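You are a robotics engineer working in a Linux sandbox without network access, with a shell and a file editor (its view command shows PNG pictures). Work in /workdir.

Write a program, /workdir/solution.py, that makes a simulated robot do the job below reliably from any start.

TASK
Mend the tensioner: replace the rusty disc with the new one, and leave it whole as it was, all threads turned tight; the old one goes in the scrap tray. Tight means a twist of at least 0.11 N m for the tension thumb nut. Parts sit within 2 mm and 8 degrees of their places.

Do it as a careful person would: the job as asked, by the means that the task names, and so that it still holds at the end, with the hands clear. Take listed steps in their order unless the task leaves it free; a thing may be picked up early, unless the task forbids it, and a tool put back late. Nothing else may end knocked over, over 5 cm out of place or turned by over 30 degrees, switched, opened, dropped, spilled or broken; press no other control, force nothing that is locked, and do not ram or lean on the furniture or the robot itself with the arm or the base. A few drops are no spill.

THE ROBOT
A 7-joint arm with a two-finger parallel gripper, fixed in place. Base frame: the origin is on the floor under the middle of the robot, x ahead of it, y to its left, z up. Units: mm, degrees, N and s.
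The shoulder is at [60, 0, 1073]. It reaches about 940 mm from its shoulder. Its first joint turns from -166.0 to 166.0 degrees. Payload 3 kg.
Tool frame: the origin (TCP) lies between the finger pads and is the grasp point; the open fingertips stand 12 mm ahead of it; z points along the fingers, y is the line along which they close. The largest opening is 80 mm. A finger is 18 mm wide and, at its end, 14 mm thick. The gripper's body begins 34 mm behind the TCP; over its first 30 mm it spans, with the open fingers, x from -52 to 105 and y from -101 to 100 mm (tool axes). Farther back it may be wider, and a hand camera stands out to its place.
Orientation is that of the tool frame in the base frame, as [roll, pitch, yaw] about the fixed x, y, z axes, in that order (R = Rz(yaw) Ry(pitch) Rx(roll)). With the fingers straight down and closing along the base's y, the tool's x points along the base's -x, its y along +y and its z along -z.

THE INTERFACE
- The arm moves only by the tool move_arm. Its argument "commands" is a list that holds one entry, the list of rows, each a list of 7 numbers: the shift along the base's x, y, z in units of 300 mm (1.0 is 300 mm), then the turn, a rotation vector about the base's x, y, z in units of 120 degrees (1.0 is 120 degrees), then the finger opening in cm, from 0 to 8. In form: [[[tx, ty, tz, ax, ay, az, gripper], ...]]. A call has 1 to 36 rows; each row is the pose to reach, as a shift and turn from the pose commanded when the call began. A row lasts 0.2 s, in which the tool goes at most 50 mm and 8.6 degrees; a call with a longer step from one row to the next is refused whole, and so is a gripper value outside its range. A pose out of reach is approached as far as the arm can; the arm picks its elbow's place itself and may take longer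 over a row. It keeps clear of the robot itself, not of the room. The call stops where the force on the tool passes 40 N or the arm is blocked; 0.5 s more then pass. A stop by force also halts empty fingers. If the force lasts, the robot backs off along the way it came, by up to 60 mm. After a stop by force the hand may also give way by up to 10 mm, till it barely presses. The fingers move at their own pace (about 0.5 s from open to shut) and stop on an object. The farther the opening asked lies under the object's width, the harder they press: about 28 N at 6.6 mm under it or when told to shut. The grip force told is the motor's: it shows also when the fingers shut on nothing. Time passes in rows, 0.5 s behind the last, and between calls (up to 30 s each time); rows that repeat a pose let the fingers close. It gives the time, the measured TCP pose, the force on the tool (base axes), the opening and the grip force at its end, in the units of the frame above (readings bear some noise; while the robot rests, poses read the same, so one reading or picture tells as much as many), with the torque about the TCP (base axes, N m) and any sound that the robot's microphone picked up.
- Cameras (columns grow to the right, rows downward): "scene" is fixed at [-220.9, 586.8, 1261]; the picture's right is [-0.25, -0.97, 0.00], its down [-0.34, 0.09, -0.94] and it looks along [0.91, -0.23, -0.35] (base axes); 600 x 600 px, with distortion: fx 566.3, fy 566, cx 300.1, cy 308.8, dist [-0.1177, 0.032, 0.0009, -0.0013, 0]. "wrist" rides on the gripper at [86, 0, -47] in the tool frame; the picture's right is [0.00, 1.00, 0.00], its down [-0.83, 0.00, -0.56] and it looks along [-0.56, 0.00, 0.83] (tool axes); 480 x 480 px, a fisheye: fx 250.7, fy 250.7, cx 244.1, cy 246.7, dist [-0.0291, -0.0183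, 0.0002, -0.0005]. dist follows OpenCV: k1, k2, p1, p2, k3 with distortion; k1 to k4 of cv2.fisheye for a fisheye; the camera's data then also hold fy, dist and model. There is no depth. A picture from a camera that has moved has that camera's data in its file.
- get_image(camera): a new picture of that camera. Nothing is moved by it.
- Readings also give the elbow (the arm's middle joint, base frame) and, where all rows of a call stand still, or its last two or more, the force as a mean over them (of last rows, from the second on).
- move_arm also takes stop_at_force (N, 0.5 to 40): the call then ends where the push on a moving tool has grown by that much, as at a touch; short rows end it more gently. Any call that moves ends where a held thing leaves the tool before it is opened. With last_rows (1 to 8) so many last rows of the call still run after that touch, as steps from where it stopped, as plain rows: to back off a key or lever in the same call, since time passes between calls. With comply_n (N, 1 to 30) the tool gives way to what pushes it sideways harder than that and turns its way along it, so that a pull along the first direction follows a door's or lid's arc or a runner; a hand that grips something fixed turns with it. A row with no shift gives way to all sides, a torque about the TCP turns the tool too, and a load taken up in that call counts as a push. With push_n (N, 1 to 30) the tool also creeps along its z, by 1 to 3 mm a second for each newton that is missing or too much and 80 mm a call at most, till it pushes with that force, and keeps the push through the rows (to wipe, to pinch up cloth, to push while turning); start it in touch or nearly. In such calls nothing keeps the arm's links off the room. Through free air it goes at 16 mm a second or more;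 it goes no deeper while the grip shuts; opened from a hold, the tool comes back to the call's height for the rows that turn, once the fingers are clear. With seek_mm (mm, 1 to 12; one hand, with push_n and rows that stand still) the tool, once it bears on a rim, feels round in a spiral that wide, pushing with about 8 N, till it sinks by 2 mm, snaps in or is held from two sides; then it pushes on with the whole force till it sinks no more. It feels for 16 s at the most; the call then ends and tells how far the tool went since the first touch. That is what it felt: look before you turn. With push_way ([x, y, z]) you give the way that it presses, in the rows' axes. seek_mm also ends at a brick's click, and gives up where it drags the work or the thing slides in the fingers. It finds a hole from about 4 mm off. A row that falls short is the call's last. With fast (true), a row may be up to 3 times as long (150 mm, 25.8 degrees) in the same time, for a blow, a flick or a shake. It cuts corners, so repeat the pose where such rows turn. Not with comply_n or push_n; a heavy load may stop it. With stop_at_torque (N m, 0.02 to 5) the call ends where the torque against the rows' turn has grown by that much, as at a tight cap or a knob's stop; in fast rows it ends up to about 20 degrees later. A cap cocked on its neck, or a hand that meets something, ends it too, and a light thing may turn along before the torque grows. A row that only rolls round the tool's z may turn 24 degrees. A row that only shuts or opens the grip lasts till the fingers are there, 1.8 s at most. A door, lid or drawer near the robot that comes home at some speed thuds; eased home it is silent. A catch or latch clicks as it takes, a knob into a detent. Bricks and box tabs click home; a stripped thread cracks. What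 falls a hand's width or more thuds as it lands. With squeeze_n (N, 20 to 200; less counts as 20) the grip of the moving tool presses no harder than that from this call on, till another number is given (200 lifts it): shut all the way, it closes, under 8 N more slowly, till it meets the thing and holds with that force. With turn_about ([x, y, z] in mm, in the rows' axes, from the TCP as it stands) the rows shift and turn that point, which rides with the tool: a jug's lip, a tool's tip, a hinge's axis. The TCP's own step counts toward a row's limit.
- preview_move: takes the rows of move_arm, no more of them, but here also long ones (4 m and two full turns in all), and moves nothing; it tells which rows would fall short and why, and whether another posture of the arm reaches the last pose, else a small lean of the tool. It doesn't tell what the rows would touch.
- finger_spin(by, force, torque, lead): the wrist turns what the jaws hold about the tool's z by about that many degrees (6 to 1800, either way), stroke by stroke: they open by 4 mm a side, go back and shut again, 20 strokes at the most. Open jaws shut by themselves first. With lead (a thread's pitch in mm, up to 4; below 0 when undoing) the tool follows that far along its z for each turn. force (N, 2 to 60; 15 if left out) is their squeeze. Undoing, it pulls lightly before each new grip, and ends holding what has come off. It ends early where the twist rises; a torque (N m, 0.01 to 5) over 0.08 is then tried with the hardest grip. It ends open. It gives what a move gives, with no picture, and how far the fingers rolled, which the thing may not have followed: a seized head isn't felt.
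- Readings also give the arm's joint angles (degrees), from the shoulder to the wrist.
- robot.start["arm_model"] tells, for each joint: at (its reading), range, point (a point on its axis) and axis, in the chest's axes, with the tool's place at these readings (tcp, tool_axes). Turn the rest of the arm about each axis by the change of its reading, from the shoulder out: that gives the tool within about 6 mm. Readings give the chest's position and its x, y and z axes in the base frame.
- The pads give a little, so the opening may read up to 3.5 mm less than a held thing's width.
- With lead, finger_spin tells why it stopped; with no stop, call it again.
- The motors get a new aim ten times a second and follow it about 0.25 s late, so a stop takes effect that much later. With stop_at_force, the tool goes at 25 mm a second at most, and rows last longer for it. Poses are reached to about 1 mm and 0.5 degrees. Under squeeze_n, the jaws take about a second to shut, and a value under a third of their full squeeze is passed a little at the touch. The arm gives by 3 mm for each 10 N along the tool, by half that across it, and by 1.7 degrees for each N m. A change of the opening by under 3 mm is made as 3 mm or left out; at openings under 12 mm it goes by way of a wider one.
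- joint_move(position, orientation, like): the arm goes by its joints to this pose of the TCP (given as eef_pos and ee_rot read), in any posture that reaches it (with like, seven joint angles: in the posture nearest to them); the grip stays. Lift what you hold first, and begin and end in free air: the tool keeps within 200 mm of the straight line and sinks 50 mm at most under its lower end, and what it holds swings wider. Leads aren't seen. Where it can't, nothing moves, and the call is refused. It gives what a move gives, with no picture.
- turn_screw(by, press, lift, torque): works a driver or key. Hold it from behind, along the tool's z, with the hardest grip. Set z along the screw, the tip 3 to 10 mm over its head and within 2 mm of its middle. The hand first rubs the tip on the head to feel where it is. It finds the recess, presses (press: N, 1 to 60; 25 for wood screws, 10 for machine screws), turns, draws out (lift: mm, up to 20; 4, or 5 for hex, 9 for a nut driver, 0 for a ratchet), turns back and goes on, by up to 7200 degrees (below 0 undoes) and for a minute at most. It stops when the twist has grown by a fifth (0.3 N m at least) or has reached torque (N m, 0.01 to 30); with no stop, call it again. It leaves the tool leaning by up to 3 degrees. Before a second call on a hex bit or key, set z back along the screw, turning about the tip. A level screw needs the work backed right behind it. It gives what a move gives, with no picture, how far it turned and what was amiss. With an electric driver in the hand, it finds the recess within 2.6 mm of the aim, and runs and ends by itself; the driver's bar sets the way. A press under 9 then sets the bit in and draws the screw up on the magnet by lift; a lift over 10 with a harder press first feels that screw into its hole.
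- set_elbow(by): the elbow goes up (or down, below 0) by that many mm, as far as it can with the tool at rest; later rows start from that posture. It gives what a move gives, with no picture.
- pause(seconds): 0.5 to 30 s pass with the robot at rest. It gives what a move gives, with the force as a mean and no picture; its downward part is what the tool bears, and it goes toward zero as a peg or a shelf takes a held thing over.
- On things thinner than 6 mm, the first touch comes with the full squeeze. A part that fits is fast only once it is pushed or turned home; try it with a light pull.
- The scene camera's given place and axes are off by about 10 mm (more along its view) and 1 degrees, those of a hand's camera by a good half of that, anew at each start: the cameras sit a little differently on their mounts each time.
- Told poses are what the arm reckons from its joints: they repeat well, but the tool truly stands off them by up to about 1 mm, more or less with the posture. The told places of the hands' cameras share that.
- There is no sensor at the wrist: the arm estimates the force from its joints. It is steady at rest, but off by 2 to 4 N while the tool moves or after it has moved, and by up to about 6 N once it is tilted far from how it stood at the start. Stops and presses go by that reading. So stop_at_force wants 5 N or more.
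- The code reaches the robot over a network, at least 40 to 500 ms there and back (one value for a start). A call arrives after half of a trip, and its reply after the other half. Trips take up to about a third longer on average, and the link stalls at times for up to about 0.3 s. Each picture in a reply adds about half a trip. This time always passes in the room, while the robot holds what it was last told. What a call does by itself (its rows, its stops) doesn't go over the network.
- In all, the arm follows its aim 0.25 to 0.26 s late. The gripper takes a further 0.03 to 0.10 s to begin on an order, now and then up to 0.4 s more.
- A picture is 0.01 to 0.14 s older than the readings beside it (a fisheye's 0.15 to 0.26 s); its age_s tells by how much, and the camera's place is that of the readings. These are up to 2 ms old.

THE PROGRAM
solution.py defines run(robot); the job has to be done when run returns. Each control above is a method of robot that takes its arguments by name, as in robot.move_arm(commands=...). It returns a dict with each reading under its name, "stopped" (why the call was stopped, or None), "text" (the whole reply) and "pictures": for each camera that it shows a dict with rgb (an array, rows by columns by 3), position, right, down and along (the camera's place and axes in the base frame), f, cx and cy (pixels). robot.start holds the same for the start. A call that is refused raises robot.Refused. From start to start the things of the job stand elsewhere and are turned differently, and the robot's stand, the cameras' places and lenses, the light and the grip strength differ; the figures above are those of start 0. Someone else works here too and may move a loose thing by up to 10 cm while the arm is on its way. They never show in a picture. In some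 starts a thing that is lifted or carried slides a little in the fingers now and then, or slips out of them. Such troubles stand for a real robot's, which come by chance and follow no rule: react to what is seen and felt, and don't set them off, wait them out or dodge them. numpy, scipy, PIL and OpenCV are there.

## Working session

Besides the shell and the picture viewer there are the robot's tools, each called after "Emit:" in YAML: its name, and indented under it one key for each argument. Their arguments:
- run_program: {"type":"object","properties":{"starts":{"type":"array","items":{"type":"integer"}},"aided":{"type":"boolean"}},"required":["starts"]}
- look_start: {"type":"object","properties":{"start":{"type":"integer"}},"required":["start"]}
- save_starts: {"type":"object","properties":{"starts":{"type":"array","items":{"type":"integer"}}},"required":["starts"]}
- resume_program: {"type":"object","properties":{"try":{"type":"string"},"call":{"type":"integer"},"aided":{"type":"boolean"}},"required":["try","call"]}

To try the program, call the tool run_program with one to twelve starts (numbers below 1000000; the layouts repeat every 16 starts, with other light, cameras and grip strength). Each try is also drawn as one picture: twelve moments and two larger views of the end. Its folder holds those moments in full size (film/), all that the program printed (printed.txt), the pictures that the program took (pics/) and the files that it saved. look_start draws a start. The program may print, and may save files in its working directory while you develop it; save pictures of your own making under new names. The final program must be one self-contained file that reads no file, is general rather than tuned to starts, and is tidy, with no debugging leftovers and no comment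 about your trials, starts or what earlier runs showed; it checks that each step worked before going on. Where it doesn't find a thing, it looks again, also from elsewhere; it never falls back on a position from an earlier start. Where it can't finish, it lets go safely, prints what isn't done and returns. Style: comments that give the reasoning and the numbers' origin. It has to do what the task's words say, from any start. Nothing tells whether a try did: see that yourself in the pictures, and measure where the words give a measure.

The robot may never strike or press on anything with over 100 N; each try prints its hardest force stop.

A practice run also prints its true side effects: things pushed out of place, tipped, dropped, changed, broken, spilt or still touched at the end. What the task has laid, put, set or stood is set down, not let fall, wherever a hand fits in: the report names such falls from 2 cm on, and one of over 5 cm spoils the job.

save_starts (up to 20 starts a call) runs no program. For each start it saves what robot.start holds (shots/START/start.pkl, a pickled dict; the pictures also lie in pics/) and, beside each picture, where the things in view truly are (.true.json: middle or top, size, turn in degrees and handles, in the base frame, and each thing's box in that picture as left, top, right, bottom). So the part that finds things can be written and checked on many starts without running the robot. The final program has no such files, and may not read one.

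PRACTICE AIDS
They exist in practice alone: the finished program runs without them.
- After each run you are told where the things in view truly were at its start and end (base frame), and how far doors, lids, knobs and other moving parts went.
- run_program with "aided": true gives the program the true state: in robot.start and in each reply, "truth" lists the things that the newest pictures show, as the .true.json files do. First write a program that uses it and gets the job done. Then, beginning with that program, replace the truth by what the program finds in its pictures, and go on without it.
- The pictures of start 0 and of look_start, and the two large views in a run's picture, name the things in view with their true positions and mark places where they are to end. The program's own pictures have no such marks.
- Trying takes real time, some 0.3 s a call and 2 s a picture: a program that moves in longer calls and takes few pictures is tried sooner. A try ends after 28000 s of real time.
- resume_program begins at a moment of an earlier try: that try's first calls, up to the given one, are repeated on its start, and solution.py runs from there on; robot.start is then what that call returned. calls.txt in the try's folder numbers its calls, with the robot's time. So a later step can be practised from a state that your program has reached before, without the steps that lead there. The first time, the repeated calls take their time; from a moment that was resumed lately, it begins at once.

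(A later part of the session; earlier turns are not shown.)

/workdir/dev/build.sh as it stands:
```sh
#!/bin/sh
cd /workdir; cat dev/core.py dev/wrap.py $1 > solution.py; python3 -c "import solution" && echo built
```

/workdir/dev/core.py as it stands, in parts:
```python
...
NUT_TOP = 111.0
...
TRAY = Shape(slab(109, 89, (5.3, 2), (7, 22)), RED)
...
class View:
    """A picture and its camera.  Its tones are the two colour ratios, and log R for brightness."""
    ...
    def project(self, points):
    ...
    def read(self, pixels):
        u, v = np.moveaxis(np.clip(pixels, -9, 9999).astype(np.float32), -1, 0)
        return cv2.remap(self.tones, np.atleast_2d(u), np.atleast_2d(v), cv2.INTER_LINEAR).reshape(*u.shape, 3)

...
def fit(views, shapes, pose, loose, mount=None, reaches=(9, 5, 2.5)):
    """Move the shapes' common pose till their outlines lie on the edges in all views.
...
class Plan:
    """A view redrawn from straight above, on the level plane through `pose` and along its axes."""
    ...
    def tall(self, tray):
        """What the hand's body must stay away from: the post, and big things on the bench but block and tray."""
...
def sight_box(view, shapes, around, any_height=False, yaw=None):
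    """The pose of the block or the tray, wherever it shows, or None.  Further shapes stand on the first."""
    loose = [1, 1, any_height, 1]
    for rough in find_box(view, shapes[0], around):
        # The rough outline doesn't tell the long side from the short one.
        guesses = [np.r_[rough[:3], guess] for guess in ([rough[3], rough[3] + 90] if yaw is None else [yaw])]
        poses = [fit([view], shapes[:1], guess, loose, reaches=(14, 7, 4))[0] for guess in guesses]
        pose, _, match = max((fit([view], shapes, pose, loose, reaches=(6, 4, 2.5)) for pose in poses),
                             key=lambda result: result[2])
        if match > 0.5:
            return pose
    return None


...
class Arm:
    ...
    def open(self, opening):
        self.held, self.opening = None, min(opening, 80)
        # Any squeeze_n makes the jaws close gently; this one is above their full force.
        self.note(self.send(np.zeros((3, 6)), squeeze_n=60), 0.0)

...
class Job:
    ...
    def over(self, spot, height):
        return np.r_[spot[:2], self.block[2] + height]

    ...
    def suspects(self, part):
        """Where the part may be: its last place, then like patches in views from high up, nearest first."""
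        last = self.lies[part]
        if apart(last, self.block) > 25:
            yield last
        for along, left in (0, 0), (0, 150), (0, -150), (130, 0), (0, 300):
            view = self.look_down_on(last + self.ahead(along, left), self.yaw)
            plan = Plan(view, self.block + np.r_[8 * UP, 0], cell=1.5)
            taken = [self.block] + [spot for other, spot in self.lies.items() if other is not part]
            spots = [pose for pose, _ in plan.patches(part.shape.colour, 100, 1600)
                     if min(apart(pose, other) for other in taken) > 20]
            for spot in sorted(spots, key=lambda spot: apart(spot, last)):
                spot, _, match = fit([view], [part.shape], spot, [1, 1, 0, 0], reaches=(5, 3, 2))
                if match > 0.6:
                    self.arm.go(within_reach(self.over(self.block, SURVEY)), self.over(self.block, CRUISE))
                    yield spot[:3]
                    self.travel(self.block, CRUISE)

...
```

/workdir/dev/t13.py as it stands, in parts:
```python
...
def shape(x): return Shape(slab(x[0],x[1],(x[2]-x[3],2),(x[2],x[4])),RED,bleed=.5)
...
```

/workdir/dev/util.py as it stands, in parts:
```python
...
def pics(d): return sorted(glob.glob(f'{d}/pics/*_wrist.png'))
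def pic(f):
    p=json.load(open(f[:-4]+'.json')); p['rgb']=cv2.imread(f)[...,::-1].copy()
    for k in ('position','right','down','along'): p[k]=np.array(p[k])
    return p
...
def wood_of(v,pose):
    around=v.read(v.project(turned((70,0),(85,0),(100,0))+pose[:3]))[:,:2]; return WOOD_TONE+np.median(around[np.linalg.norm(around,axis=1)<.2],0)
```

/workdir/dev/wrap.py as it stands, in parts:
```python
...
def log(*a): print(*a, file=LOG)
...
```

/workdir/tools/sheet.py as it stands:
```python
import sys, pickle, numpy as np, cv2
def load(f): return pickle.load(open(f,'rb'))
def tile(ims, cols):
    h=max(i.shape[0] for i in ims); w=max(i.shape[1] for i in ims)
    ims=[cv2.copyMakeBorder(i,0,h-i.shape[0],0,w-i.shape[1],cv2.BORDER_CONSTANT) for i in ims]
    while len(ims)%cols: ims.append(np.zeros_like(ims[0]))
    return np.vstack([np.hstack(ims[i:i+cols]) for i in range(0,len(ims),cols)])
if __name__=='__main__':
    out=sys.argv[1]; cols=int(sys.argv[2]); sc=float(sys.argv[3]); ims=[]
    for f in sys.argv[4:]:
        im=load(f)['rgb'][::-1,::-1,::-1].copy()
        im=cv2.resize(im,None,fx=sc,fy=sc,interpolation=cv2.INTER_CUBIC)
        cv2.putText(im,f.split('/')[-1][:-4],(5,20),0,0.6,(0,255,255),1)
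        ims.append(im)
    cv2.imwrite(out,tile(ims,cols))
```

View /workdir/view/a.png

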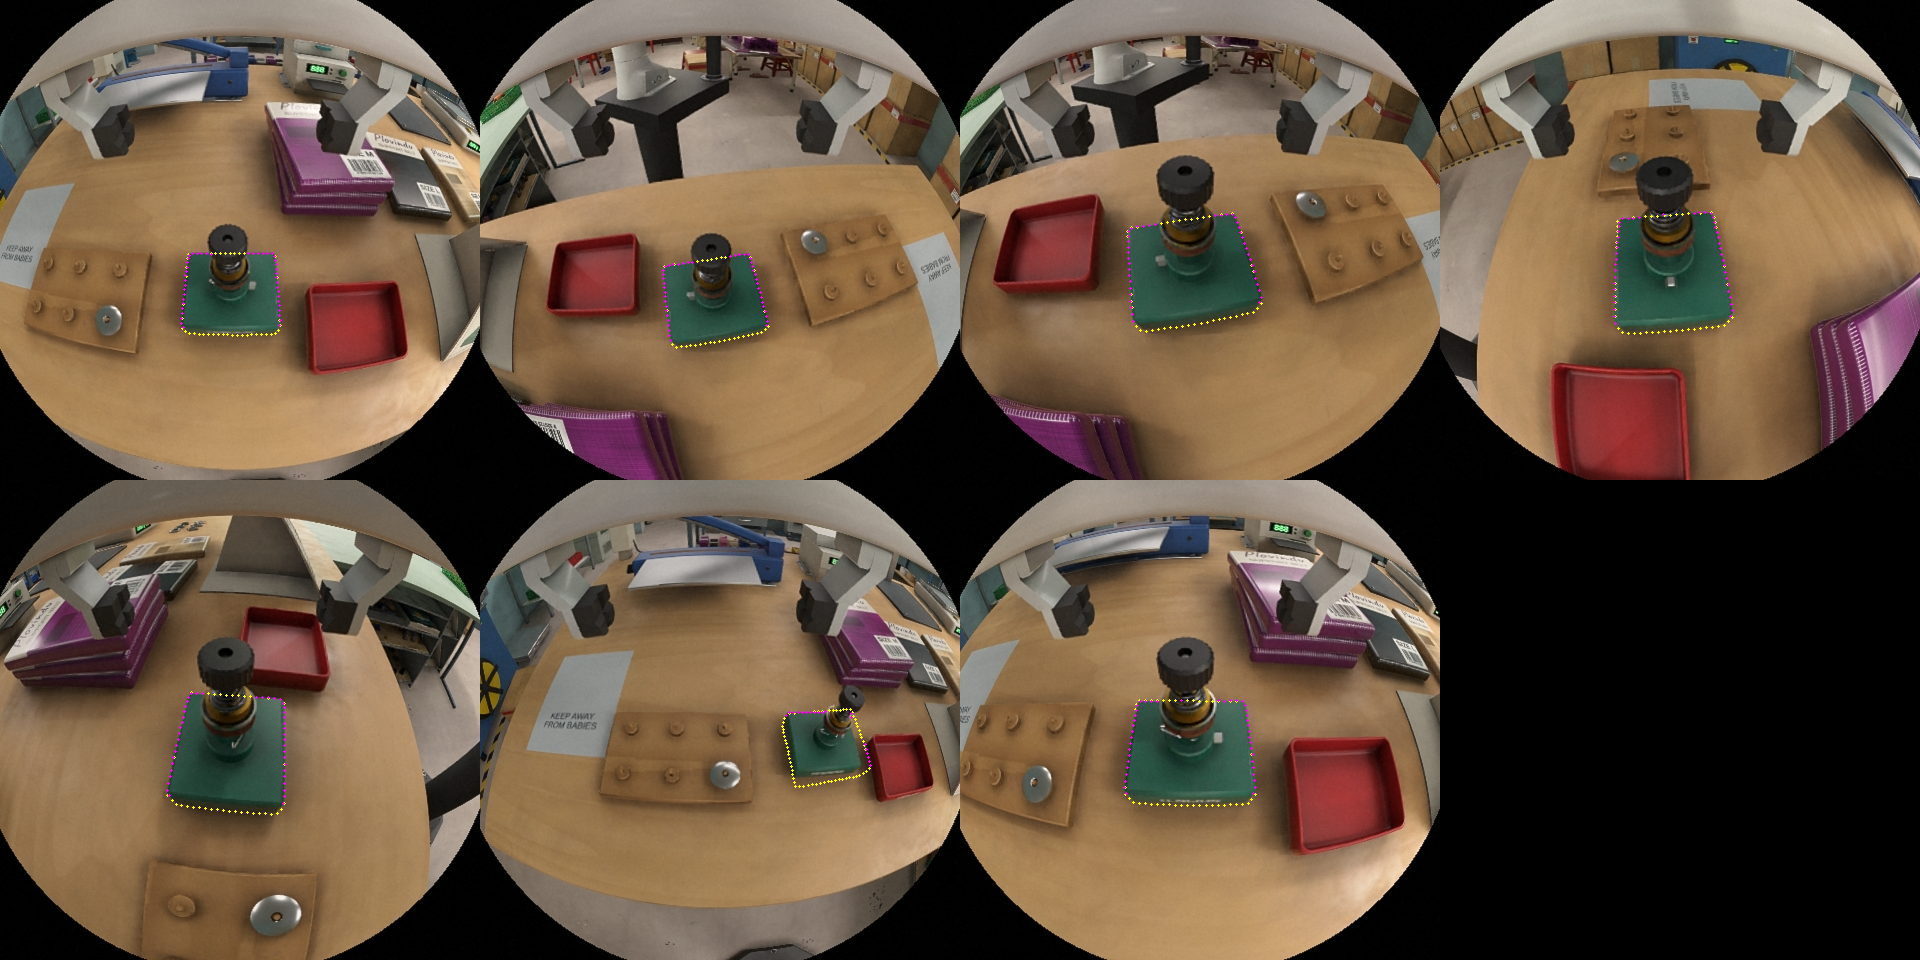

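```bash
cd /workdir; python3 - <<'E'
s=open('dev/core.py').read()
old=s[s.index("        # The rough outline doesn't tell the long side"):s.index("        pose, _, match = max((fit([view], shapes, pose")]
new='''        # The rough outline doesn't tell the long side from the short one, and a wide search may catch a neighbour.
        poses = [fit([view], shapes[:1], np.r_[rough[:3], guess], loose, reaches=(reach, reach / 2, 4))[0]
                 for guess in ([rough[3], rough[3] + 90] if yaw is None else [yaw]) for reach in (14, 6)]
'''
s=s.replace(old,new)
open('dev/core.py','w').write(s)
E
export OMP_NUM_THREADS=1 OPENBLAS_NUM_THREADS=1; python3 dev/t9.py 2>&1 | cut -c1-120 | grep -v tray
```

```text
start1 [  0.24   0.13 -10.21] [ 0.18 -0.07] [ 1.08 -0.41] 0.65 0.75 [-0.08  0.05] [ 0.44  0.1   0.69 -0.01  0.13 -0.06] 
start11 [1.94 0.96 4.73] [-0.24 -0.29] [0.83 0.03] 0.68 0.66 [-0.06 -0.01] [-0.08  0.46  0.54 -0.13 -0.01  0.09] 
start12 [-5.49 -5.25 -2.04] [-0.05  0.1 ] [ 0.64 -0.33] 0.7 0.71 [-0.04  0.07] [-0.03  0.31  0.47 -0.07 -0.    0.03] 
start13 [ 6.2   2.11 -1.34] [ 0.19 -0.17] [ 0.66 -0.35] 0.67 0.76 [-0.09  0.02] [ 0.29  0.14  0.63 -0.04  0.09 -0.1 ] 
start14 [-3.07  5.63 -0.97] [-0.03 -0.  ] [0.79 0.03] 0.68 0.62 [0.02 0.02] [-0.18  0.55  0.6  -0.17 -0.08  0.29] 
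start15 [ 2.19 -0.54  0.69] [-0.03 -0.14] [ 0.84 -0.1 ] 0.65 0.69 [-0.07  0.04] [ 0.25  0.12  0.61 -0.01  0.07 -0.13] 
start2 [ 7.96  9.64 -9.7 ] [0.04 0.05] [0.41 0.07] 0.71 0.69 [-0.    0.02] [ 0.31  0.34  0.94 -0.07  0.09 -0.14] 
start4 [10.27  9.44  0.8 ] [-0.02 -0.2 ] [ 0.7  -0.13] 0.68 0.64 [0.01 0.03] [ 0.59  0.15  0.71  0.01  0.17 -0.23] 
start5 [  7.     3.19 -11.59] [-0.1  -0.08] [ 0.68 -0.18] 0.65 0.71 [-0.07  0.05] [ 0.07 -0.34 -0.12  0.12  0.02 -0.18] 
start6 [-2.87 -0.43  3.67] [0.01 0.  ] [ 0.57 -0.08] 0.67 0.64 [0.01 0.05] [ 0.22  0.32  0.84 -0.07  0.07 -0.08] 
start7 [-8.95  1.7  17.95] [-0.21 -0.24] [ 0.06 -0.08] 0.7 0.69 [0.05 0.1 ] [ 0.49  0.19  0.8   0.02  0.16 -0.24] 
start9 [ 0.35  2.23 -4.87] [0.21 0.14] [0.79 0.11] 0.68 0.73 [-0.05  0.02] [ 0.03  0.02  0.08 -0.01  0.01  0.01] 
start3 [  8.93  10.5  -12.08] [-0.1   0.15] [ 0.61 -0.15] 0.68 0.65 [0.03 0.05] [ 0.43  0.21  0.94 -0.03  0.13 -0.19] 
start8 [-3.02  0.33 -0.75] [-0.   -0.25] [ 0.6  -0.34] 0.71 0.76 [-0.04  0.04] [ 0.33  0.42  0.76 -0.12  0.12 -0.13] 
start10 [ 0.94 -0.7  -6.64] [-0.58 -0.87] [-0.17 -0.39] 0.68 0.48 [-0.21  0.67] [-0.02  0.49  0.3  -0.02 -0.12 -0.02] 
```

```bash
cd /workdir; python3 - <<'E'
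s=open('dev/core.py').read()
old="""            taken = [self.block] + [spot for other, spot in self.lies.items() if other is not part]
"""
new="""            # In the plan, the post and what it carries lie stretched out away from the camera.
            post = [self.over(self.block, height) - view.eye for height in range(10, int(NUT_TOP), 10)]
            taken = [view.eye + ray * (plan.pose[2] - view.eye[2]) / ray[2] for ray in post]
            taken += [spot for other, spot in self.lies.items() if other is not part]
"""
assert old in s
s=s.replace(old,new)
open('dev/core.py','w').write(s)
E
dev/build.sh
```

```text
built
```

Emit:
run_program:
  starts: [5,7,16,17,18,19,22,24,25,27,28,31]
  aided: true

```text
start 5: the program ran to its end; ended at 819 s after 305 calls; force stops 0; side effects: none; picture: runs/017_start5/film.png
truly, at the start (base frame, mm): disc middle [426.0, 599.0, 842.0], turned -45.0 degrees; disc middle [541.0, 541.0, 889.0], turned -45.0 degrees; release washer middle [541.0, 541.0, 895.0], turned -45.0 degrees; beehive spring middle [541.0, 541.0, 907.0], turned -45.0 degrees; tension thumb nut middle [541.0, 541.0, 923.0], turned -45.0 degrees; rusty disc middle [541.0, 541.0, 884.0], turned -45.0 degrees; scrap tray top [605.0, 372.0, 824.0], turned -66.0 degrees; scrap tray middle [605.0, 372.0, 832.0], turned -66.0 degrees; tensioner block middle [541.0, 541.0, 874.0], turned -45.0 degrees; tensioner leaflet middle [840.0, 174.0, 953.0], turned -48.0 degrees
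truly, at the end (base frame, mm): disc middle [540.0, 541.0, 884.0], turned -45.0 degrees; disc middle [540.0, 541.0, 889.0], turned -45.0 degrees; release washer middle [541.0, 541.0, 895.0], turned -45.0 degrees; beehive spring middle [541.0, 541.0, 907.0], turned -45.0 degrees; tension thumb nut middle [541.0, 541.0, 923.0], turned -61.0 degrees; rusty disc middle [600.0, 389.0, 826.0], turned -55.0 degrees; scrap tray top [605.0, 372.0, 824.0], turned -66.0 degrees; tensioner block middle [541.0, 541.0, 874.0], turned -45.0 degrees; pegboard middle [407.0, 661.0, 833.0], turned -45.0 degrees; scrap tray middle [605.0, 372.0, 832.0], turned -66.0 degrees; belt pack middle [778.0, 594.0, 875.0], turned -39.0 degrees; belt pack middle [778.0, 594.0, 853.0], turned -42.0 degrees; belt pack middle [778.0, 594.0, 831.0], turned -45.0 degrees; polythene tube middle [354.0, 849.0, 820.0], its own corners [[230.0, 831.0, 820.0], [336.0, 725.0, 820.0], [477.0, 866.0, 820.0], [371.0, 972.0, 820.0]], 100% lying open; belt pack middle [905.0, 467.0, 831.0], turned -49.0 degrees
Done: the new disc is in, the nut is tight and the rusty disc lies in the tray.

start 7: the program ran to its end; ended at 941 s after 329 calls; force stops 0; side effects: none; picture: runs/017_start7/film.png
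truly, at the start (base frame, mm): disc middle [391.0, 634.0, 842.0], turned -45.0 degrees; disc middle [506.0, 576.0, 889.0], turned -45.0 degrees; release washer middle [506.0, 576.0, 895.0], turned -45.0 degrees; beehive spring middle [506.0, 576.0, 907.0], turned -45.0 degrees; tension thumb nut middle [506.0, 576.0, 923.0], turned -45.0 degrees; rusty disc middle [506.0, 576.0, 884.0], turned -45.0 degrees; scrap tray top [584.0, 469.0, 824.0], turned -71.0 degrees; scrap tray middle [584.0, 469.0, 832.0], turned -71.0 degrees; tensioner block middle [506.0, 576.0, 874.0], turned -45.0 degrees; pegboard middle [371.0, 696.0, 833.0], turned -45.0 degrees
truly, at the end (base frame, mm): disc middle [505.0, 576.0, 884.0], turned -40.0 degrees; disc middle [505.0, 576.0, 889.0], turned -45.0 degrees; release washer middle [506.0, 576.0, 895.0], turned -45.0 degrees; beehive spring middle [506.0, 576.0, 907.0], turned -45.0 degrees; tension thumb nut middle [506.0, 576.0, 923.0], turned -63.0 degrees; rusty disc middle [578.0, 458.0, 826.0], turned 159.0 degrees; scrap tray top [584.0, 469.0, 824.0], turned -71.0 degrees; tensioner block middle [506.0, 576.0, 874.0], turned -45.0 degrees; scrap tray middle [584.0, 469.0, 832.0], turned -71.0 degrees; pegboard middle [371.0, 696.0, 833.0], turned -45.0 degrees; belt pack middle [742.0, 629.0, 875.0], turned -39.0 degrees; belt pack middle [742.0, 629.0, 853.0], turned -42.0 degrees; belt pack middle [742.0, 629.0, 831.0], turned -45.0 degrees; polythene tube middle [318.0, 884.0, 820.0], its own corners [[194.0, 866.0, 820.0], [301.0, 760.0, 820.0], [442.0, 902.0, 820.0], [336.0, 1008.0, 820.0]], 100% lying open; belt pack middle [870.0, 502.0, 831.0], turned -49.0 degrees
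Done: the new disc is in, the nut is tight and the rusty disc lies in the tray.

start 16: the program ran to its end; ended at 831 s after 328 calls; force stops 0; side effects: none; picture: runs/017_start16/film.png
truly, at the start (base frame, mm): disc middle [426.0, 670.0, 842.0], turned -45.0 degrees; disc middle [541.0, 612.0, 889.0], turned -45.0 degrees; release washer middle [541.0, 612.0, 895.0], turned -45.0 degrees; beehive spring middle [541.0, 612.0, 907.0], turned -45.0 degrees; tension thumb nut middle [541.0, 612.0, 923.0], turned -45.0 degrees; rusty disc middle [541.0, 612.0, 884.0], turned -45.0 degrees; scrap tray top [581.0, 445.0, 824.0], turned -65.0 degrees; scrap tray middle [581.0, 445.0, 832.0], turned -65.0 degrees
truly, at the end (base frame, mm): disc middle [541.0, 612.0, 884.0], turned -44.0 degrees; disc middle [542.0, 612.0, 889.0], turned -44.0 degrees; release washer middle [541.0, 612.0, 895.0], turned -45.0 degrees; beehive spring middle [541.0, 613.0, 907.0], turned -45.0 degrees; tension thumb nut middle [541.0, 612.0, 923.0], turned -64.0 degrees; rusty disc middle [583.0, 446.0, 826.0], turned -44.0 degrees; scrap tray top [582.0, 448.0, 824.0], turned -65.0 degrees; tensioner block middle [541.0, 612.0, 874.0], turned -44.0 degrees; scrap tray middle [582.0, 448.0, 832.0], turned -65.0 degrees; pegboard middle [407.0, 732.0, 833.0], turned -45.0 degrees; belt pack middle [778.0, 665.0, 875.0], turned -39.0 degrees; belt pack middle [778.0, 665.0, 853.0], turned -42.0 degrees; belt pack middle [778.0, 665.0, 831.0], turned -45.0 degrees; polythene tube middle [354.0, 919.0, 820.0], its own corners [[230.0, 902.0, 820.0], [336.0, 795.0, 820.0], [477.0, 937.0, 820.0], [371.0, 1043.0, 820.0]], 100% lying open; belt pack middle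 [905.0, 537.0, 831.0], turned -49.0 degrees
Done: the new disc is in, the nut is tight and the rusty disc lies in the tray.

start 17: the program ran to its end; ended at 887 s after 329 calls; force stops 0; side effects: none; picture: runs/017_start17/film.png
truly, at the start (base frame, mm): disc middle [532.0, 564.0, 842.0], turned -45.0 degrees; disc middle [647.0, 506.0, 889.0], turned -45.0 degrees; release washer middle [647.0, 506.0, 895.0], turned -45.0 degrees; beehive spring middle [647.0, 506.0, 907.0], turned -45.0 degrees; tension thumb nut middle [647.0, 506.0, 923.0], turned -45.0 degrees; rusty disc middle [647.0, 506.0, 884.0], turned -45.0 degrees; scrap tray top [716.0, 359.0, 824.0], turned -50.0 degrees
truly, at the end (base frame, mm): 
Done: the new disc is in, the nut is tight and the rusty disc lies in the tray.

start 18: the program ran to its end; ended at 823 s after 302 calls; force stops 0; side effects: none; picture: runs/017_start18/film.png
truly, at the start (base frame, mm): disc middle [320.0, 564.0, 842.0], turned -45.0 degrees; disc middle [435.0, 506.0, 889.0], turned -45.0 degrees; release washer middle [435.0, 506.0, 895.0], turned -45.0 degrees; beehive spring middle [435.0, 506.0, 907.0], turned -45.0 degrees; tension thumb nut middle [435.0, 506.0, 923.0], turned -45.0 degrees; rusty disc middle [435.0, 506.0, 884.0], turned -45.0 degrees; scrap tray top [510.0, 372.0, 824.0], turned -54.0 degrees; pegboard middle [301.0, 626.0, 833.0], turned -45.0 degrees; tensioner block middle [435.0, 506.0, 874.0], turned -45.0 degrees; polythene tube middle [247.0, 813.0, 820.0], its own corners [[124.0, 795.0, 820.0], [230.0, 689.0, 820.0], [371.0, 831.0, 820.0], [265.0, 937.0, 820.0]], 100% lying open
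truly, at the end (base frame, mm): disc middle [435.0, 505.0, 884.0], turned -41.0 degrees; disc middle [435.0, 506.0, 889.0], turned -45.0 degrees; release washer middle [435.0, 505.0, 895.0], turned -45.0 degrees; beehive spring middle [435.0, 506.0, 907.0], turned -45.0 degrees; tension thumb nut middle [435.0, 506.0, 923.0], turned -60.0 degrees; rusty disc middle [511.0, 373.0, 826.0], turned -45.0 degrees; scrap tray top [510.0, 372.0, 824.0], turned -54.0 degrees; tensioner block middle [435.0, 506.0, 874.0], turned -45.0 degrees; scrap tray middle [510.0, 372.0, 832.0], turned -54.0 degrees; pegboard middle [301.0, 626.0, 833.0], turned -45.0 degrees; belt pack middle [672.0, 559.0, 875.0], turned -39.0 degrees; belt pack middle [672.0, 559.0, 853.0], turned -42.0 degrees; belt pack middle [672.0, 559.0, 831.0], turned -45.0 degrees; polythene tube middle [247.0, 813.0, 820.0], its own corners [[124.0, 795.0, 820.0], [230.0, 689.0, 820.0], [371.0, 831.0, 820.0], [265.0, 937.0, 820.0]], 100% lying open; belt pack middle [799.0, 431.0, 831.0], turned -49.0 degrees
Done: the new disc is in, the nut is tight and the rusty disc lies in the tray.

start 19: the program ran to its end; ended at 798 s after 333 calls; force stops 2, the hardest at 40 N; side effects: none; picture: runs/017_start19/film.png
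truly, at the start (base frame, mm): disc middle [426.0, 528.0, 842.0], turned -45.0 degrees; disc middle [541.0, 470.0, 889.0], turned -45.0 degrees; release washer middle [541.0, 470.0, 895.0], turned -45.0 degrees; beehive spring middle [541.0, 470.0, 907.0], turned -45.0 degrees; tension thumb nut middle [541.0, 470.0, 923.0], turned -45.0 degrees; rusty disc middle [541.0, 470.0, 884.0], turned -45.0 degrees; scrap tray top [689.0, 361.0, 824.0], turned -41.0 degrees
truly, at the end (base frame, mm): 
The new disc slipped out of the fingers.
Done: the new disc is in, the nut is tight and the rusty disc lies in the tray.

start 22: the program ran to its end; ended at 611 s after 287 calls; force stops 0; side effects: none; picture: runs/017_start22/film.png
truly, at the start (base frame, mm): disc middle [320.0, 634.0, 842.0], turned -45.0 degrees; disc middle [435.0, 576.0, 889.0], turned -45.0 degrees; release washer middle [435.0, 576.0, 895.0], turned -45.0 degrees; beehive spring middle [435.0, 576.0, 907.0], turned -45.0 degrees; tension thumb nut middle [435.0, 576.0, 923.0], turned -45.0 degrees; rusty disc middle [435.0, 576.0, 884.0], turned -45.0 degrees; scrap tray top [579.0, 464.0, 824.0], turned -24.0 degrees; tensioner block middle [435.0, 576.0, 874.0], turned -45.0 degrees; scrap tray middle [579.0, 464.0, 832.0], turned -24.0 degrees
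truly, at the end (base frame, mm): disc middle [435.0, 576.0, 884.0], turned -45.0 degrees; disc middle [435.0, 576.0, 889.0], turned -44.0 degrees; release washer middle [435.0, 576.0, 895.0], turned -45.0 degrees; beehive spring middle [333.0, 483.0, 829.0], turned -39.0 degrees; tension thumb nut middle [445.0, 690.0, 827.0], turned -45.0 degrees; rusty disc middle [573.0, 482.0, 826.0], turned -45.0 degrees; scrap tray top [580.0, 464.0, 824.0], turned -24.0 degrees; tensioner block middle [435.0, 576.0, 874.0], turned -45.0 degrees; pegboard middle [301.0, 696.0, 833.0], turned -45.0 degrees; scrap tray middle [580.0, 464.0, 832.0], turned -24.0 degrees; belt pack middle [672.0, 629.0, 875.0], turned -39.0 degrees; belt pack middle [672.0, 629.0, 853.0], turned -42.0 degrees; belt pack middle [672.0, 629.0, 831.0], turned -45.0 degrees; polythene tube middle [247.0, 884.0, 820.0], its own corners [[124.0, 866.0, 820.0], [230.0, 760.0, 820.0], [371.0, 902.0, 820.0], [265.0, 1008.0, 820.0]], 100% lying open; belt pack middle [799.0, 502.0, 831.0], turned -49.0 degrees
Stopped: the spring isn't to be found, right side up and within reach.  Not done: fit the spring; screw the thumb nut on tight.

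start 24: the program crashed; ended at 40 s after 25 calls; force stops 0; side effects: none; picture: runs/017_start24/film.png
truly, at the start (base frame, mm): disc middle [391.0, 705.0, 842.0], turned -45.0 degrees; disc middle [506.0, 647.0, 889.0], turned -45.0 degrees; release washer middle [506.0, 647.0, 895.0], turned -45.0 degrees; beehive spring middle [506.0, 647.0, 907.0], turned -45.0 degrees; tension thumb nut middle [506.0, 647.0, 923.0], turned -45.0 degrees; rusty disc middle [506.0, 647.0, 884.0], turned -45.0 degrees; scrap tray top [566.0, 525.0, 824.0], turned -47.0 degrees
truly, at the end (base frame, mm): disc middle [391.0, 705.0, 842.0], turned -45.0 degrees; disc middle [506.0, 647.0, 889.0], turned -45.0 degrees; release washer middle [506.0, 647.0, 895.0], turned -45.0 degrees; beehive spring middle [506.0, 647.0, 907.0], turned -45.0 degrees; tension thumb nut middle [506.0, 647.0, 923.0], turned -45.0 degrees; rusty disc middle [506.0, 647.0, 884.0], turned -45.0 degrees; scrap tray top [566.0, 525.0, 824.0], turned -47.0 degrees; tensioner block middle [506.0, 647.0, 874.0], turned -45.0 degrees; pegboard middle [371.0, 767.0, 833.0], turned -45.0 degrees; scrap tray middle [566.0, 525.0, 832.0], turned -47.0 degrees; belt pack middle [742.0, 700.0, 875.0], turned -39.0 degrees; belt pack middle [742.0, 700.0, 853.0], turned -42.0 degrees; belt pack middle [742.0, 700.0, 831.0], turned -45.0 degrees; polythene tube middle [318.0, 955.0, 820.0], its own corners [[194.0, 937.0, 820.0], [301.0, 831.0, 820.0], [442.0, 972.0, 820.0], [336.0, 1078.0, 820.0]], 100% lying open
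Stopped: row 1 steps farther than a row can; nothing moved.  Not done: find the tensioner; find the new disc and the scrap tray; take off the thumb nut; take off the spring; take off the washer; take off the good disc; lay the rusty disc in the scrap tray; fit the new disc; fit the good disc; fit the washer; fit the spring; screw the thumb nut on tight.
Traceback (most recent call last):
  File "solution.py", line 991, in run
    try: real_run(Spy(robot))
         ~~~~~~~~^^^^^^^^^^^^
  File "solution.py", line 922, in run
    job.withdraw()
    ~~~~~~~~~~~~^^
  File "solution.py", line 978, in g
    v = f(*a, **k)
  File "solution.py", line 909, in withdraw
    self.arm.move(np.r_[self.arm.aim[:2], max(self.arm.aim[2], BENCH + 220)])
    ~~~~~~~~~~~~~^^^^^^^^^^^^^^^^^^^^^^^^^^^^^^^^^^^^^^^^^^^^^^^^^^^^^^^^^^^^
  File "solution.py", line 412, in move
    reply = self.send(np.c_[(stations[rows] - self.aim) / 300, np.array(turns) / 120],
  File "solution.py", line 387, in send
    return self.robot.move_arm(commands=[rows], **options)
           ~~~~~~~~~~~~~~~~~~~^^^^^^^^^^^^^^^^^^^^^^^^^^^^
  File "solution.py", line 958, in call
    r = getattr(s.r, name)(**k)
Refused: row 1 steps farther than a row can; nothing moved

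start 25: the program ran to its end; ended at 782 s after 319 calls; force stops 0; side effects: none; picture: runs/017_start25/film.png
truly, at the start (base frame, mm): disc middle [391.0, 493.0, 842.0], turned -45.0 degrees; disc middle [506.0, 435.0, 889.0], turned -45.0 degrees; release washer middle [506.0, 435.0, 895.0], turned -45.0 degrees; beehive spring middle [506.0, 435.0, 907.0], turned -45.0 degrees; tension thumb nut middle [506.0, 435.0, 923.0], turned -45.0 degrees; rusty disc middle [506.0, 435.0, 884.0], turned -45.0 degrees; scrap tray top [528.0, 256.0, 824.0], turned -33.0 degrees; pegboard middle [371.0, 555.0, 833.0], turned -45.0 degrees; polythene tube middle [318.0, 742.0, 820.0], its own corners [[194.0, 725.0, 820.0], [301.0, 619.0, 820.0], [442.0, 760.0, 820.0], [336.0, 866.0, 820.0]], 100% lying open
truly, at the end (base frame, mm): disc middle [506.0, 435.0, 884.0], turned -40.0 degrees; disc middle [506.0, 435.0, 889.0], turned -45.0 degrees; release washer middle [506.0, 435.0, 895.0], turned -45.0 degrees; beehive spring middle [506.0, 435.0, 907.0], turned -45.0 degrees; tension thumb nut middle [506.0, 435.0, 923.0], turned -62.0 degrees; rusty disc middle [533.0, 270.0, 826.0], turned -52.0 degrees; scrap tray top [528.0, 255.0, 824.0], turned -33.0 degrees; tensioner block middle [506.0, 435.0, 874.0], turned -45.0 degrees; pegboard middle [371.0, 555.0, 833.0], turned -45.0 degrees; scrap tray middle [528.0, 255.0, 832.0], turned -33.0 degrees; belt pack middle [742.0, 488.0, 875.0], turned -39.0 degrees; belt pack middle [742.0, 488.0, 853.0], turned -42.0 degrees; belt pack middle [742.0, 488.0, 831.0], turned -45.0 degrees; polythene tube middle [318.0, 742.0, 820.0], its own corners [[194.0, 725.0, 820.0], [301.0, 619.0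, 820.0], [442.0, 760.0, 820.0], [336.0, 866.0, 820.0]], 100% lying open; belt pack middle [870.0, 361.0, 831.0], turned -49.0 degrees
Done: the new disc is in, the nut is tight and the rusty disc lies in the tray.

start 27: the program ran to its end; ended at 799 s after 305 calls; force stops 0; side effects: none; picture: runs/017_start27/film.png
truly, at the start (base frame, mm): disc middle [356.0, 670.0, 842.0], turned -45.0 degrees; disc middle [470.0, 612.0, 889.0], turned -45.0 degrees; release washer middle [470.0, 612.0, 895.0], turned -45.0 degrees; beehive spring middle [470.0, 612.0, 907.0], turned -45.0 degrees; tension thumb nut middle [470.0, 612.0, 923.0], turned -45.0 degrees; rusty disc middle [470.0, 612.0, 884.0], turned -45.0 degrees; scrap tray top [555.0, 500.0, 824.0], turned -25.0 degrees
truly, at the end (base frame, mm): disc middle [470.0, 612.0, 884.0], turned -44.0 degrees; disc middle [470.0, 611.0, 889.0], turned -45.0 degrees; release washer middle [470.0, 611.0, 895.0], turned -45.0 degrees; beehive spring middle [470.0, 612.0, 907.0], turned -45.0 degrees; tension thumb nut middle [470.0, 612.0, 923.0], turned -62.0 degrees; rusty disc middle [551.0, 497.0, 826.0], turned -42.0 degrees; scrap tray top [557.0, 500.0, 824.0], turned -25.0 degrees; tensioner block middle [470.0, 612.0, 874.0], turned -45.0 degrees; scrap tray middle [557.0, 500.0, 832.0], turned -25.0 degrees; pegboard middle [336.0, 732.0, 833.0], turned -45.0 degrees; belt pack middle [707.0, 665.0, 875.0], turned -39.0 degrees; belt pack middle [707.0, 665.0, 853.0], turned -42.0 degrees; belt pack middle [707.0, 665.0, 831.0], turned -45.0 degrees; polythene tube middle [283.0, 919.0, 820.0], its own corners [[159.0, 902.0, 820.0], [265.0, 795.0, 820.0], [407.0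, 937.0, 820.0], [301.0, 1043.0, 820.0]], 100% lying open; belt pack middle [834.0, 537.0, 831.0], turned -49.0 degrees
Done: the new disc is in, the nut is tight and the rusty disc lies in the tray.

start 28: the program ran to its end; ended at 809 s after 316 calls; force stops 0; side effects: none; picture: runs/017_start28/film.png
truly, at the start (base frame, mm): disc middle [462.0, 634.0, 842.0], turned -45.0 degrees; disc middle [576.0, 576.0, 889.0], turned -45.0 degrees; release washer middle [576.0, 576.0, 895.0], turned -45.0 degrees; beehive spring middle [576.0, 576.0, 907.0], turned -45.0 degrees; tension thumb nut middle [576.0, 576.0, 923.0], turned -45.0 degrees; rusty disc middle [576.0, 576.0, 884.0], turned -45.0 degrees; scrap tray top [637.0, 429.0, 824.0], turned -35.0 degrees
truly, at the end (base frame, mm): 
Done: the new disc is in, the nut is tight and the rusty disc lies in the tray.

start 31: the program ran to its end; ended at 823 s after 305 calls; force stops 0; side effects: none; picture: runs/017_start31/film.png
truly, at the start (base frame, mm): disc middle [426.0, 599.0, 842.0], turned -45.0 degrees; disc middle [541.0, 541.0, 889.0], turned -45.0 degrees; release washer middle [541.0, 541.0, 895.0], turned -45.0 degrees; beehive spring middle [541.0, 541.0, 907.0], turned -45.0 degrees; tension thumb nut middle [541.0, 541.0, 923.0], turned -45.0 degrees; rusty disc middle [541.0, 541.0, 884.0], turned -45.0 degrees; scrap tray top [569.0, 376.0, 824.0], turned -29.0 degrees; pegboard middle [407.0, 661.0, 833.0], turned -45.0 degrees
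truly, at the end (base frame, mm): disc middle [540.0, 541.0, 884.0], turned -45.0 degrees; disc middle [541.0, 541.0, 889.0], turned -46.0 degrees; release washer middle [540.0, 541.0, 895.0], turned -46.0 degrees; beehive spring middle [541.0, 542.0, 907.0], turned -46.0 degrees; tension thumb nut middle [540.0, 541.0, 923.0], turned -65.0 degrees; rusty disc middle [565.0, 392.0, 826.0], turned -45.0 degrees; scrap tray top [569.0, 376.0, 824.0], turned -29.0 degrees; tensioner block middle [540.0, 541.0, 874.0], turned -46.0 degrees; scrap tray middle [569.0, 376.0, 832.0], turned -29.0 degrees; pegboard middle [407.0, 661.0, 833.0], turned -45.0 degrees; belt pack middle [778.0, 594.0, 875.0], turned -39.0 degrees; belt pack middle [778.0, 594.0, 853.0], turned -42.0 degrees; belt pack middle [778.0, 594.0, 831.0], turned -45.0 degrees; polythene tube middle [354.0, 849.0, 820.0], its own corners [[230.0, 831.0, 820.0], [336.0, 725.0, 820.0], [477.0, 866.0, 820.0], [371.0, 972.0, 820.0]], 100% lying open; belt pack middle [905.0, 467.0, 831.0], turned -49.0 degrees
Done: the new disc is in, the nut is tight and the rusty disc lies in the tray.
```

```bash
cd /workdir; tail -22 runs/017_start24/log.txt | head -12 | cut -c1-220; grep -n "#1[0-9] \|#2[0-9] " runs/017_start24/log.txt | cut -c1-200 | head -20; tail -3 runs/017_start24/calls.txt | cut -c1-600
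```

```text
    job.withdraw()
    ~~~~~~~~~~~~^^
  File "solution.py", line 978, in g
    v = f(*a, **k)
  File "solution.py", line 909, in withdraw
    self.arm.move(np.r_[self.arm.aim[:2], max(self.arm.aim[2], BENCH + 220)])
    ~~~~~~~~~~~~~^^^^^^^^^^^^^^^^^^^^^^^^^^^^^^^^^^^^^^^^^^^^^^^^^^^^^^^^^^^^
  File "solution.py", line 412, in move
    reply = self.send(np.c_[(stations[rows] - self.aim) / 300, np.array(turns) / 120],
                      **({'stop_at_force': TOUCH} if guarded else {}))
  File "solution.py", line 387, in send
    return self.robot.move_arm(commands=[rows], **options)
30:    #10 picture 3
35:    #11 t=20.0 move_a 4  p=[502.2, 644.0, 964.2] r=[179.9, 0.2, 36.3] w=80.0 F=[-0.2, -2.4, 0.5] Tz=0.07  
36:    #13 picture 4
41:    #14 t=25.0 move_a 13  p=[503.1, 644.4, 963.9] r=[-179.9, 0.3, -49.2] w=80.0 F=[0.1, -2.1, -0.6] Tz=-0.05  
42:    #16 picture 5
47:    #17 t=32.4 move_a 25  p=[503.5, 645.1, 963.1] r=[179.8, -0.1, 140.6] w=80.0 F=[0.0, -1.0, -0.5] Tz=-0.03  
48:    #19 picture 6
53:    #20 t=36.5 move_a 13  p=[465.5, 681.4, 1008.4] r=[180.0, 0.0, -170.0] w=80.0 F=[0.4, -1.1, -0.9] Tz=0.07  
55:    #22 picture 7
61:    #24 t=39.8 move_a 3 {'squeeze_n': 60} p=[465.1, 681.6, 1008.7] r=[180.0, 0.0, -170.1] w=80.0 F=[0.6, -1.1, -1.5] Tz=0.08  
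21 37.8 s pause
22 37.9 s get_image
23 39.8 s move_arm
```

```bash
cd /workdir; grep -n "> bring" runs/017_start22/log.txt; tail -n 75 runs/017_start22/log.txt | cut -c1-150 | grep -v "move_a" | head -60
```

```text
110:> bring thumb nut .
167:> bring spring .
207:> bring washer .
247:> bring good disc .
308:> bring rusty disc . 224.49
351:> bring new disc .
392:> bring good disc .
434:> bring washer .
472:> bring spring .
> inspect spring [329.4 482.7 828.1]
  < roomiest_yaw (209.49 -18.00)
  < fit ([210.2 515.9 828.1 134.8] [0. 0. 0. 0. 0. 0.] 0.44)
  < fit ([265.4 461.9 828.1 134.8] [0. 0. 0. 0. 0. 0.] 0.43)
  < fit ([163.3 560.2 828.1 134.8] [0. 0. 0. 0. 0. 0.] 0.51)
  < fit ([303.3 419.4 828.1 134.8] [0. 0. 0. 0. 0. 0.] 0.42)
  < fit ([427.  253.  828.1 134.8] [0. 0. 0. 0. 0. 0.] 0.35)
  < fit ([400.7 129.2 828.1 134.8] [0. 0. 0. 0. 0. 0.] 0.31)
    #265 picture 47
  < fit ([326.2 484.9 828.1  44.8] [0. 0. 0. 0. 0. 0.] 1.00)
> inspect spring [326.2 484.9 828.1]
  < roomiest_yaw (209.49 -14.00)
  < fit ([239.5 483.2 828.1 134.8] [0. 0. 0. 0. 0. 0.] 0.35)
  < fit ([202.4 516.8 828.1 134.8] [0. 0. 0. 0. 0. 0.] 0.36)
  < fit ([150.5 576.5 828.1 134.8] [0. 0. 0. 0. 0. 0.] 0.32)
  < fit ([456.7 598.5 828.1 134.8] [0. 0. 0. 0. 0. 0.] 0.38)
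  < fit ([102.2 620.1 828.1 134.8] [0. 0. 0. 0. 0. 0.] 0.36)
  < fit ([595.2 567.4 828.1 134.8] [0. 0. 0. 0. 0. 0.] 0.44)
  < fit ([617.6 511.  828.1 134.8] [0. 0. 0. 0. 0. 0.] 0.28)
  < fit ([394.5 222.7 828.1  44.8] [0. 0. 0. 0. 0. 0.] 0.39)
  < fit ([643.6 520.8 828.1 134.8] [0. 0. 0. 0. 0. 0.] 0.54)
    #271 picture 48
  < fit ([331.4 480.5 828.1 134.8] [0. 0. 0. 0. 0. 0.] 1.00)
> inspect spring [331.4 480.5 828.1]
  < roomiest_yaw (209.49 -20.00)
  < fit ([227.4 494.8 828.1 134.8] [0. 0. 0. 0. 0. 0.] 0.57)
  < fit ([273.4 449.3 828.1 134.8] [0. 0. 0. 0. 0. 0.] 0.57)
  < fit ([328.6 398.3 828.1 134.8] [0. 0. 0. 0. 0. 0.] 0.50)
  < fit ([364.7 356.8 828.1 134.8] [0. 0. 0. 0. 0. 0.] 0.35)
  < fit ([419.4 303.5 828.1 134.8] [0. 0. 0. 0. 0. 0.] 0.25)
  < fit ([491.3 187.5 828.1 134.8] [0. 0. 0. 0. 0. 0.] 0.33)
  < fit ([503.4  75.5 828.1  49.8] [0. 0. 0. 0. 0. 0.] 0.54)
  < fit ([460.5  34.6 828.1  44.8] [0. 0. 0. 0. 0. 0.] 0.21)
    #277 picture 49
  < fit ([615.2 560.4 828.1 134.8] [0. 0. 0. 0. 0. 0.] 0.32)
  < fit ([632.4 536.6 828.1 134.8] [0. 0. 0. 0. 0. 0.] 0.29)
  < fit ([647.2 521.4 828.1 134.8] [0. 0. 0. 0. 0. 0.] 0.50)
  < fit ([665.5 518.7 828.1 139.2] [0. 0. 0. 0. 0. 0.] 0.26)
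  < fit ([519.  218.6 828.1  44.8] [0. 0. 0. 0. 0. 0.] 0.56)
  < fit ([519.  218.3 828.1 134.8] [0. 0. 0. 0. 0. 0.] 0.60)
  < fit ([916.2 445.  828.1  44.8] [0. 0. 0. 0. 0. 0.] 0.00)
    #281 picture 50
  < fit ([322.8 487.7 828.1 134.8] [0. 0. 0. 0. 0. 0.] 1.00)
> inspect spring [322.8 487.7 828.1]
  < roomiest_yaw (209.49 -12.00)
  < fit ([176.9 546.7 828.1 134.8] [0. 0. 0. 0. 0. 0.] 0.32)
  < fit ([436.5 527.7 828.1 134.8] [0. 0. 0. 0. 0. 0.] 0.62)
> inspect spring [436.5 527.7 828.1]
  < roomiest_yaw (224.49 -8.94)
  < fit ([136.7 582.8 828.1 134.8] [0. 0. 0. 0. 0. 0.] 0.46)
  < fit ([ 86.3 635.4 828.1 134.8] [0. 0. 0. 0. 0. 0.] 0.33)
  < fit ([ 37.9 684.6 828.1 134.8] [0. 0. 0. 0. 0. 0.] 0.38)
  < fit ([590.9 559.4 828.1 134.8] [0. 0. 0. 0. 0. 0.] 0.44)
  < fit ([684.7 504.5 828.1 134.8] [0. 0. 0. 0. 0. 0.] 0.42)
> withdraw
cpu 16.311050486
```

```bash
cd /workdir; sed -n 1,64p runs/017_start24/log.txt | grep -v "< fit" | cut -c1-200; grep -n "joint\|elbow" runs/017_start24/log.txt | head; echo; sed -n 167,206p runs/017_start22/log.txt | grep -v "move_a" | cut -c1-130; sed -n 472,490p runs/017_start22/log.txt | cut -c1-130
```

```text
      T new [391. 705. 842.] yaw -45.0 tilt 180
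      T disc [506. 647. 889.] yaw -45.0 tilt 0
      T washer [506. 647. 895.] yaw -45.0 tilt 0
      T spring [506. 647. 907.] yaw -45.0 tilt 0
      T nut [506. 647. 923.] yaw -45.0 tilt 0
      T rusty [506. 647. 884.] yaw -45.0 tilt 180
> calibrate
    #1 t=1.9 move_a 1  p=[329.8, 226.0, 1191.9] r=[180.0, 0.1, -179.9] w=80.0 F=[0.2, -0.2, 0.0] Tz=0.01  
    #2 t=5.0 move_a 12  p=[435.9, 575.9, 1154.9] r=[-179.9, 0.1, -123.2] w=80.0 F=[0.6, -1.6, 0.3] Tz=-0.01  
      T block [506. 647. 874.] yaw -45.0 tilt 0
      T tray [566. 525. 832.] yaw -47.0 tilt 0
      T board [371. 767. 833.] yaw -45.0 tilt 0
    #4 picture 1
    #5 t=9.0 move_a 6  p=[504.0, 649.9, 1037.0] r=[-179.9, 0.1, -132.7] w=80.0 F=[-0.1, -1.4, 0.5] Tz=-0.01  
      TEXT out of reach, approached as far as the arm can: row 5 (row 5: the arm is stretched; short by 10.0 mm and 1.0 degrees)
    #7 picture 2
    #8 t=16.7 move_a 24  p=[504.4, 649.8, 1035.5] r=[179.8, -0.2, 36.9] w=80.0 F=[-0.3, -1.4, -0.5] Tz=-0.05  
    #10 picture 3
    #11 t=20.0 move_a 4  p=[502.2, 644.0, 964.2] r=[179.9, 0.2, 36.3] w=80.0 F=[-0.2, -2.4, 0.5] Tz=0.07  
    #13 picture 4
    #14 t=25.0 move_a 13  p=[503.1, 644.4, 963.9] r=[-179.9, 0.3, -49.2] w=80.0 F=[0.1, -2.1, -0.6] Tz=-0.05  
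    #16 picture 5
    #17 t=32.4 move_a 25  p=[503.5, 645.1, 963.1] r=[179.8, -0.1, 140.6] w=80.0 F=[0.0, -1.0, -0.5] Tz=-0.03  
    #19 picture 6
    #20 t=36.5 move_a 13  p=[465.5, 681.4, 1008.4] r=[180.0, 0.0, -170.0] w=80.0 F=[0.4, -1.1, -0.9] Tz=0.07  
      TEXT out of reach, approached as far as the arm can: row 8 (row 8: the arm is stretched; short by 6.0 mm and 3.0 degrees)
    #22 picture 7
> withdraw
    #24 t=39.8 move_a 3 {'squeeze_n': 60} p=[465.1, 681.6, 1008.7] r=[180.0, 0.0, -170.1] w=80.0 F=[0.6, -1.1, -1.5] Tz=0.08  
Traceback (most recent call last):
  File "solution.py", line 991, in run
    try: real_run(Spy(robot))

> bring spring .
> take_off spring None
> hover_over_post
    #83 picture 17
  < fit ([434.2 576.6 820.1 134.9] [0. 0. 0. 0. 0. 0.] 0.82)
  < refit [434.2 576.6 820.1 134.9]
      T inhand spring [ 0.7  0.3 -4.4  1. ]
  < close_on True
  < take_off True
> set_aside spring
  < free_spot [292.4 547.6 820.1]
    #90 picture 18
> set_down spring [292.4 547.6 820.1]
      T spring [293. 548. 829.] yaw -45.0 tilt 0
  < set_down True
> locate spring
> inspect spring [292.4 547.6 820.1]
  < roomiest_yaw (224.49 26.00)
    #98 picture 19
  < fit ([292.2 547.7 820.1   0. ] [0. 0. 0. 0. 0. 0.] 0.97)
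  < fit ([289.8 545.4 828.    0. ] [0. 0. 0. 0. 0. 0.] 0.96)
    #101 picture 20
  < fit ([291.4 547.1 822.    0. ] [0. 0. 0. 0. 0. 0.] 0.93)
  < fit ([292.1 548.2 820.1   0. ] [0. 0. 0. 0. 0. 0.] 0.83)
  < inspect [292.1 548.2 820.1]
  < locate [292.1 548.2 820.1]
  < set_aside True
> bring spring .
> pick_up spring
    #248 t=549.4 move_a 1  p=[433.9, 576.5, 960.0] r=[179.9, 0.1, -135.5] w=34.0 F=[0.4, 0.6, 3.0] Tz=-0.09  
    #249 t=550.5 move_a 3 {'squeeze_n': 60} p=[433.9, 576.5, 960.0] r=[179.9, 0.1, -135.5] w=34.0 F=[0.4, 0.6, 3.0] Tz=-0.1  
> locate spring
> inspect spring [292.1 548.2 820.1]
  < roomiest_yaw (224.49 36.00)
    #250 t=552.4 move_a 6  p=[291.7, 547.8, 959.5] r=[179.9, 0.1, -135.5] w=34.0 F=[1.0, 1.1, 3.3] Tz=-0.02  
    #252 picture 44
  < fit ([292.4 548.  820.1   0. ] [0. 0. 0. 0. 0. 0.] 0.99)
  < fit ([289.6 545.2 829.1   0. ] [0. 0. 0. 0. 0. 0.] 0.99)
    #253 t=554.8 move_a 3  p=[289.4, 545.2, 894.2] r=[-179.7, -0.1, -135.5] w=34.0 F=[0.0, 0.4, 0.9] Tz=-0.2  
      T spring [333. 483. 829.] yaw -39.0 tilt 0
    #255 picture 45
  < fit ([289.5 545.1 829.3   0. ] [0. 0. 0. 0. 0. 0.] 0.00)
  < fit ([289.5 545.1 832.1   0. ] [0. 0. 0. 0. 0. 0.] 0.00)
    #256 t=558.5 move_a 9  p=[289.1, 544.8, 1155.2] r=[-179.8, 0.0, -135.5] w=34.0 F=[-0.2, 0.8, 1.3] Tz=-0.12  
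    #257 t=559.7 move_a 3  p=[249.9, 506.3, 1155.0] r=[-179.8, 0.0, -135.5] w=34.0 F=[0.0, 2.4, 1.5] Tz=-0.1  
    #259 picture 46
```

```bash
cd /workdir; grep -n -A6 "> survey" runs/017_start22/log.txt | grep "picture\|refit"; grep "< fit" runs/017_start22/log.txt | grep -v "0. 0. 0. 0. 0. 0." | tail -1; cat > dev/t15.py <<'E'
from util import *
d='runs/017_start22'; P=pics(d)
L=open(d+'/log.txt').read()
m=[l for l in L.split('\n') if '< fit' in l and '0. 0. 0. 0. 0. 0.' not in l][-1]
a=re.findall(r'\[([^\]]*)\]',m); pose=np.array(a[0].split(),float); mount=np.array(a[1].split(),float)
ims=[]
for n in map(int,sys.argv[1:]):
    v=View(pic(P[n])); w=wood_of(v,pose); v=View(pic(P[n]),w,mount)
    tray=sight_box(v,[TRAY],pose); pl=Plan(v,pose); t=pl.tall(tray)
    im=cv2.remap(v.camera['rgb'],*np.moveaxis(v.project(pl.points).astype(np.float32),-1,0),cv2.INTER_LINEAR)[...,::-1].copy()
    im[t,2]=200; ims+=[im[:,::-1],cv2.resize(v.camera['rgb'][::-1,::-1,::-1],im.shape[:2])]
cv2.imwrite('view/a.png',np.hstack(ims))
E
ls runs/017_start22/pics | head -5; python3 dev/t15.py $(grep -A6 "> survey" runs/017_start22/log.txt | grep picture | awk '{print $3}')
```

```text
77-    #34 picture 9
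79-  < refit [433.8 575.9 820.1 135. ]
300-    #154 picture 30
302-  < refit [434.  576.5 820.1 134.9]
  < fit ([434.1 576.5 820.1 135. ] [ -0.4   6.4 -17.6  -0.   -0.8   0.2] 0.82)
000_scene.json
000_scene.png
000_wrist.json
000_wrist.png
005_wrist.json
```

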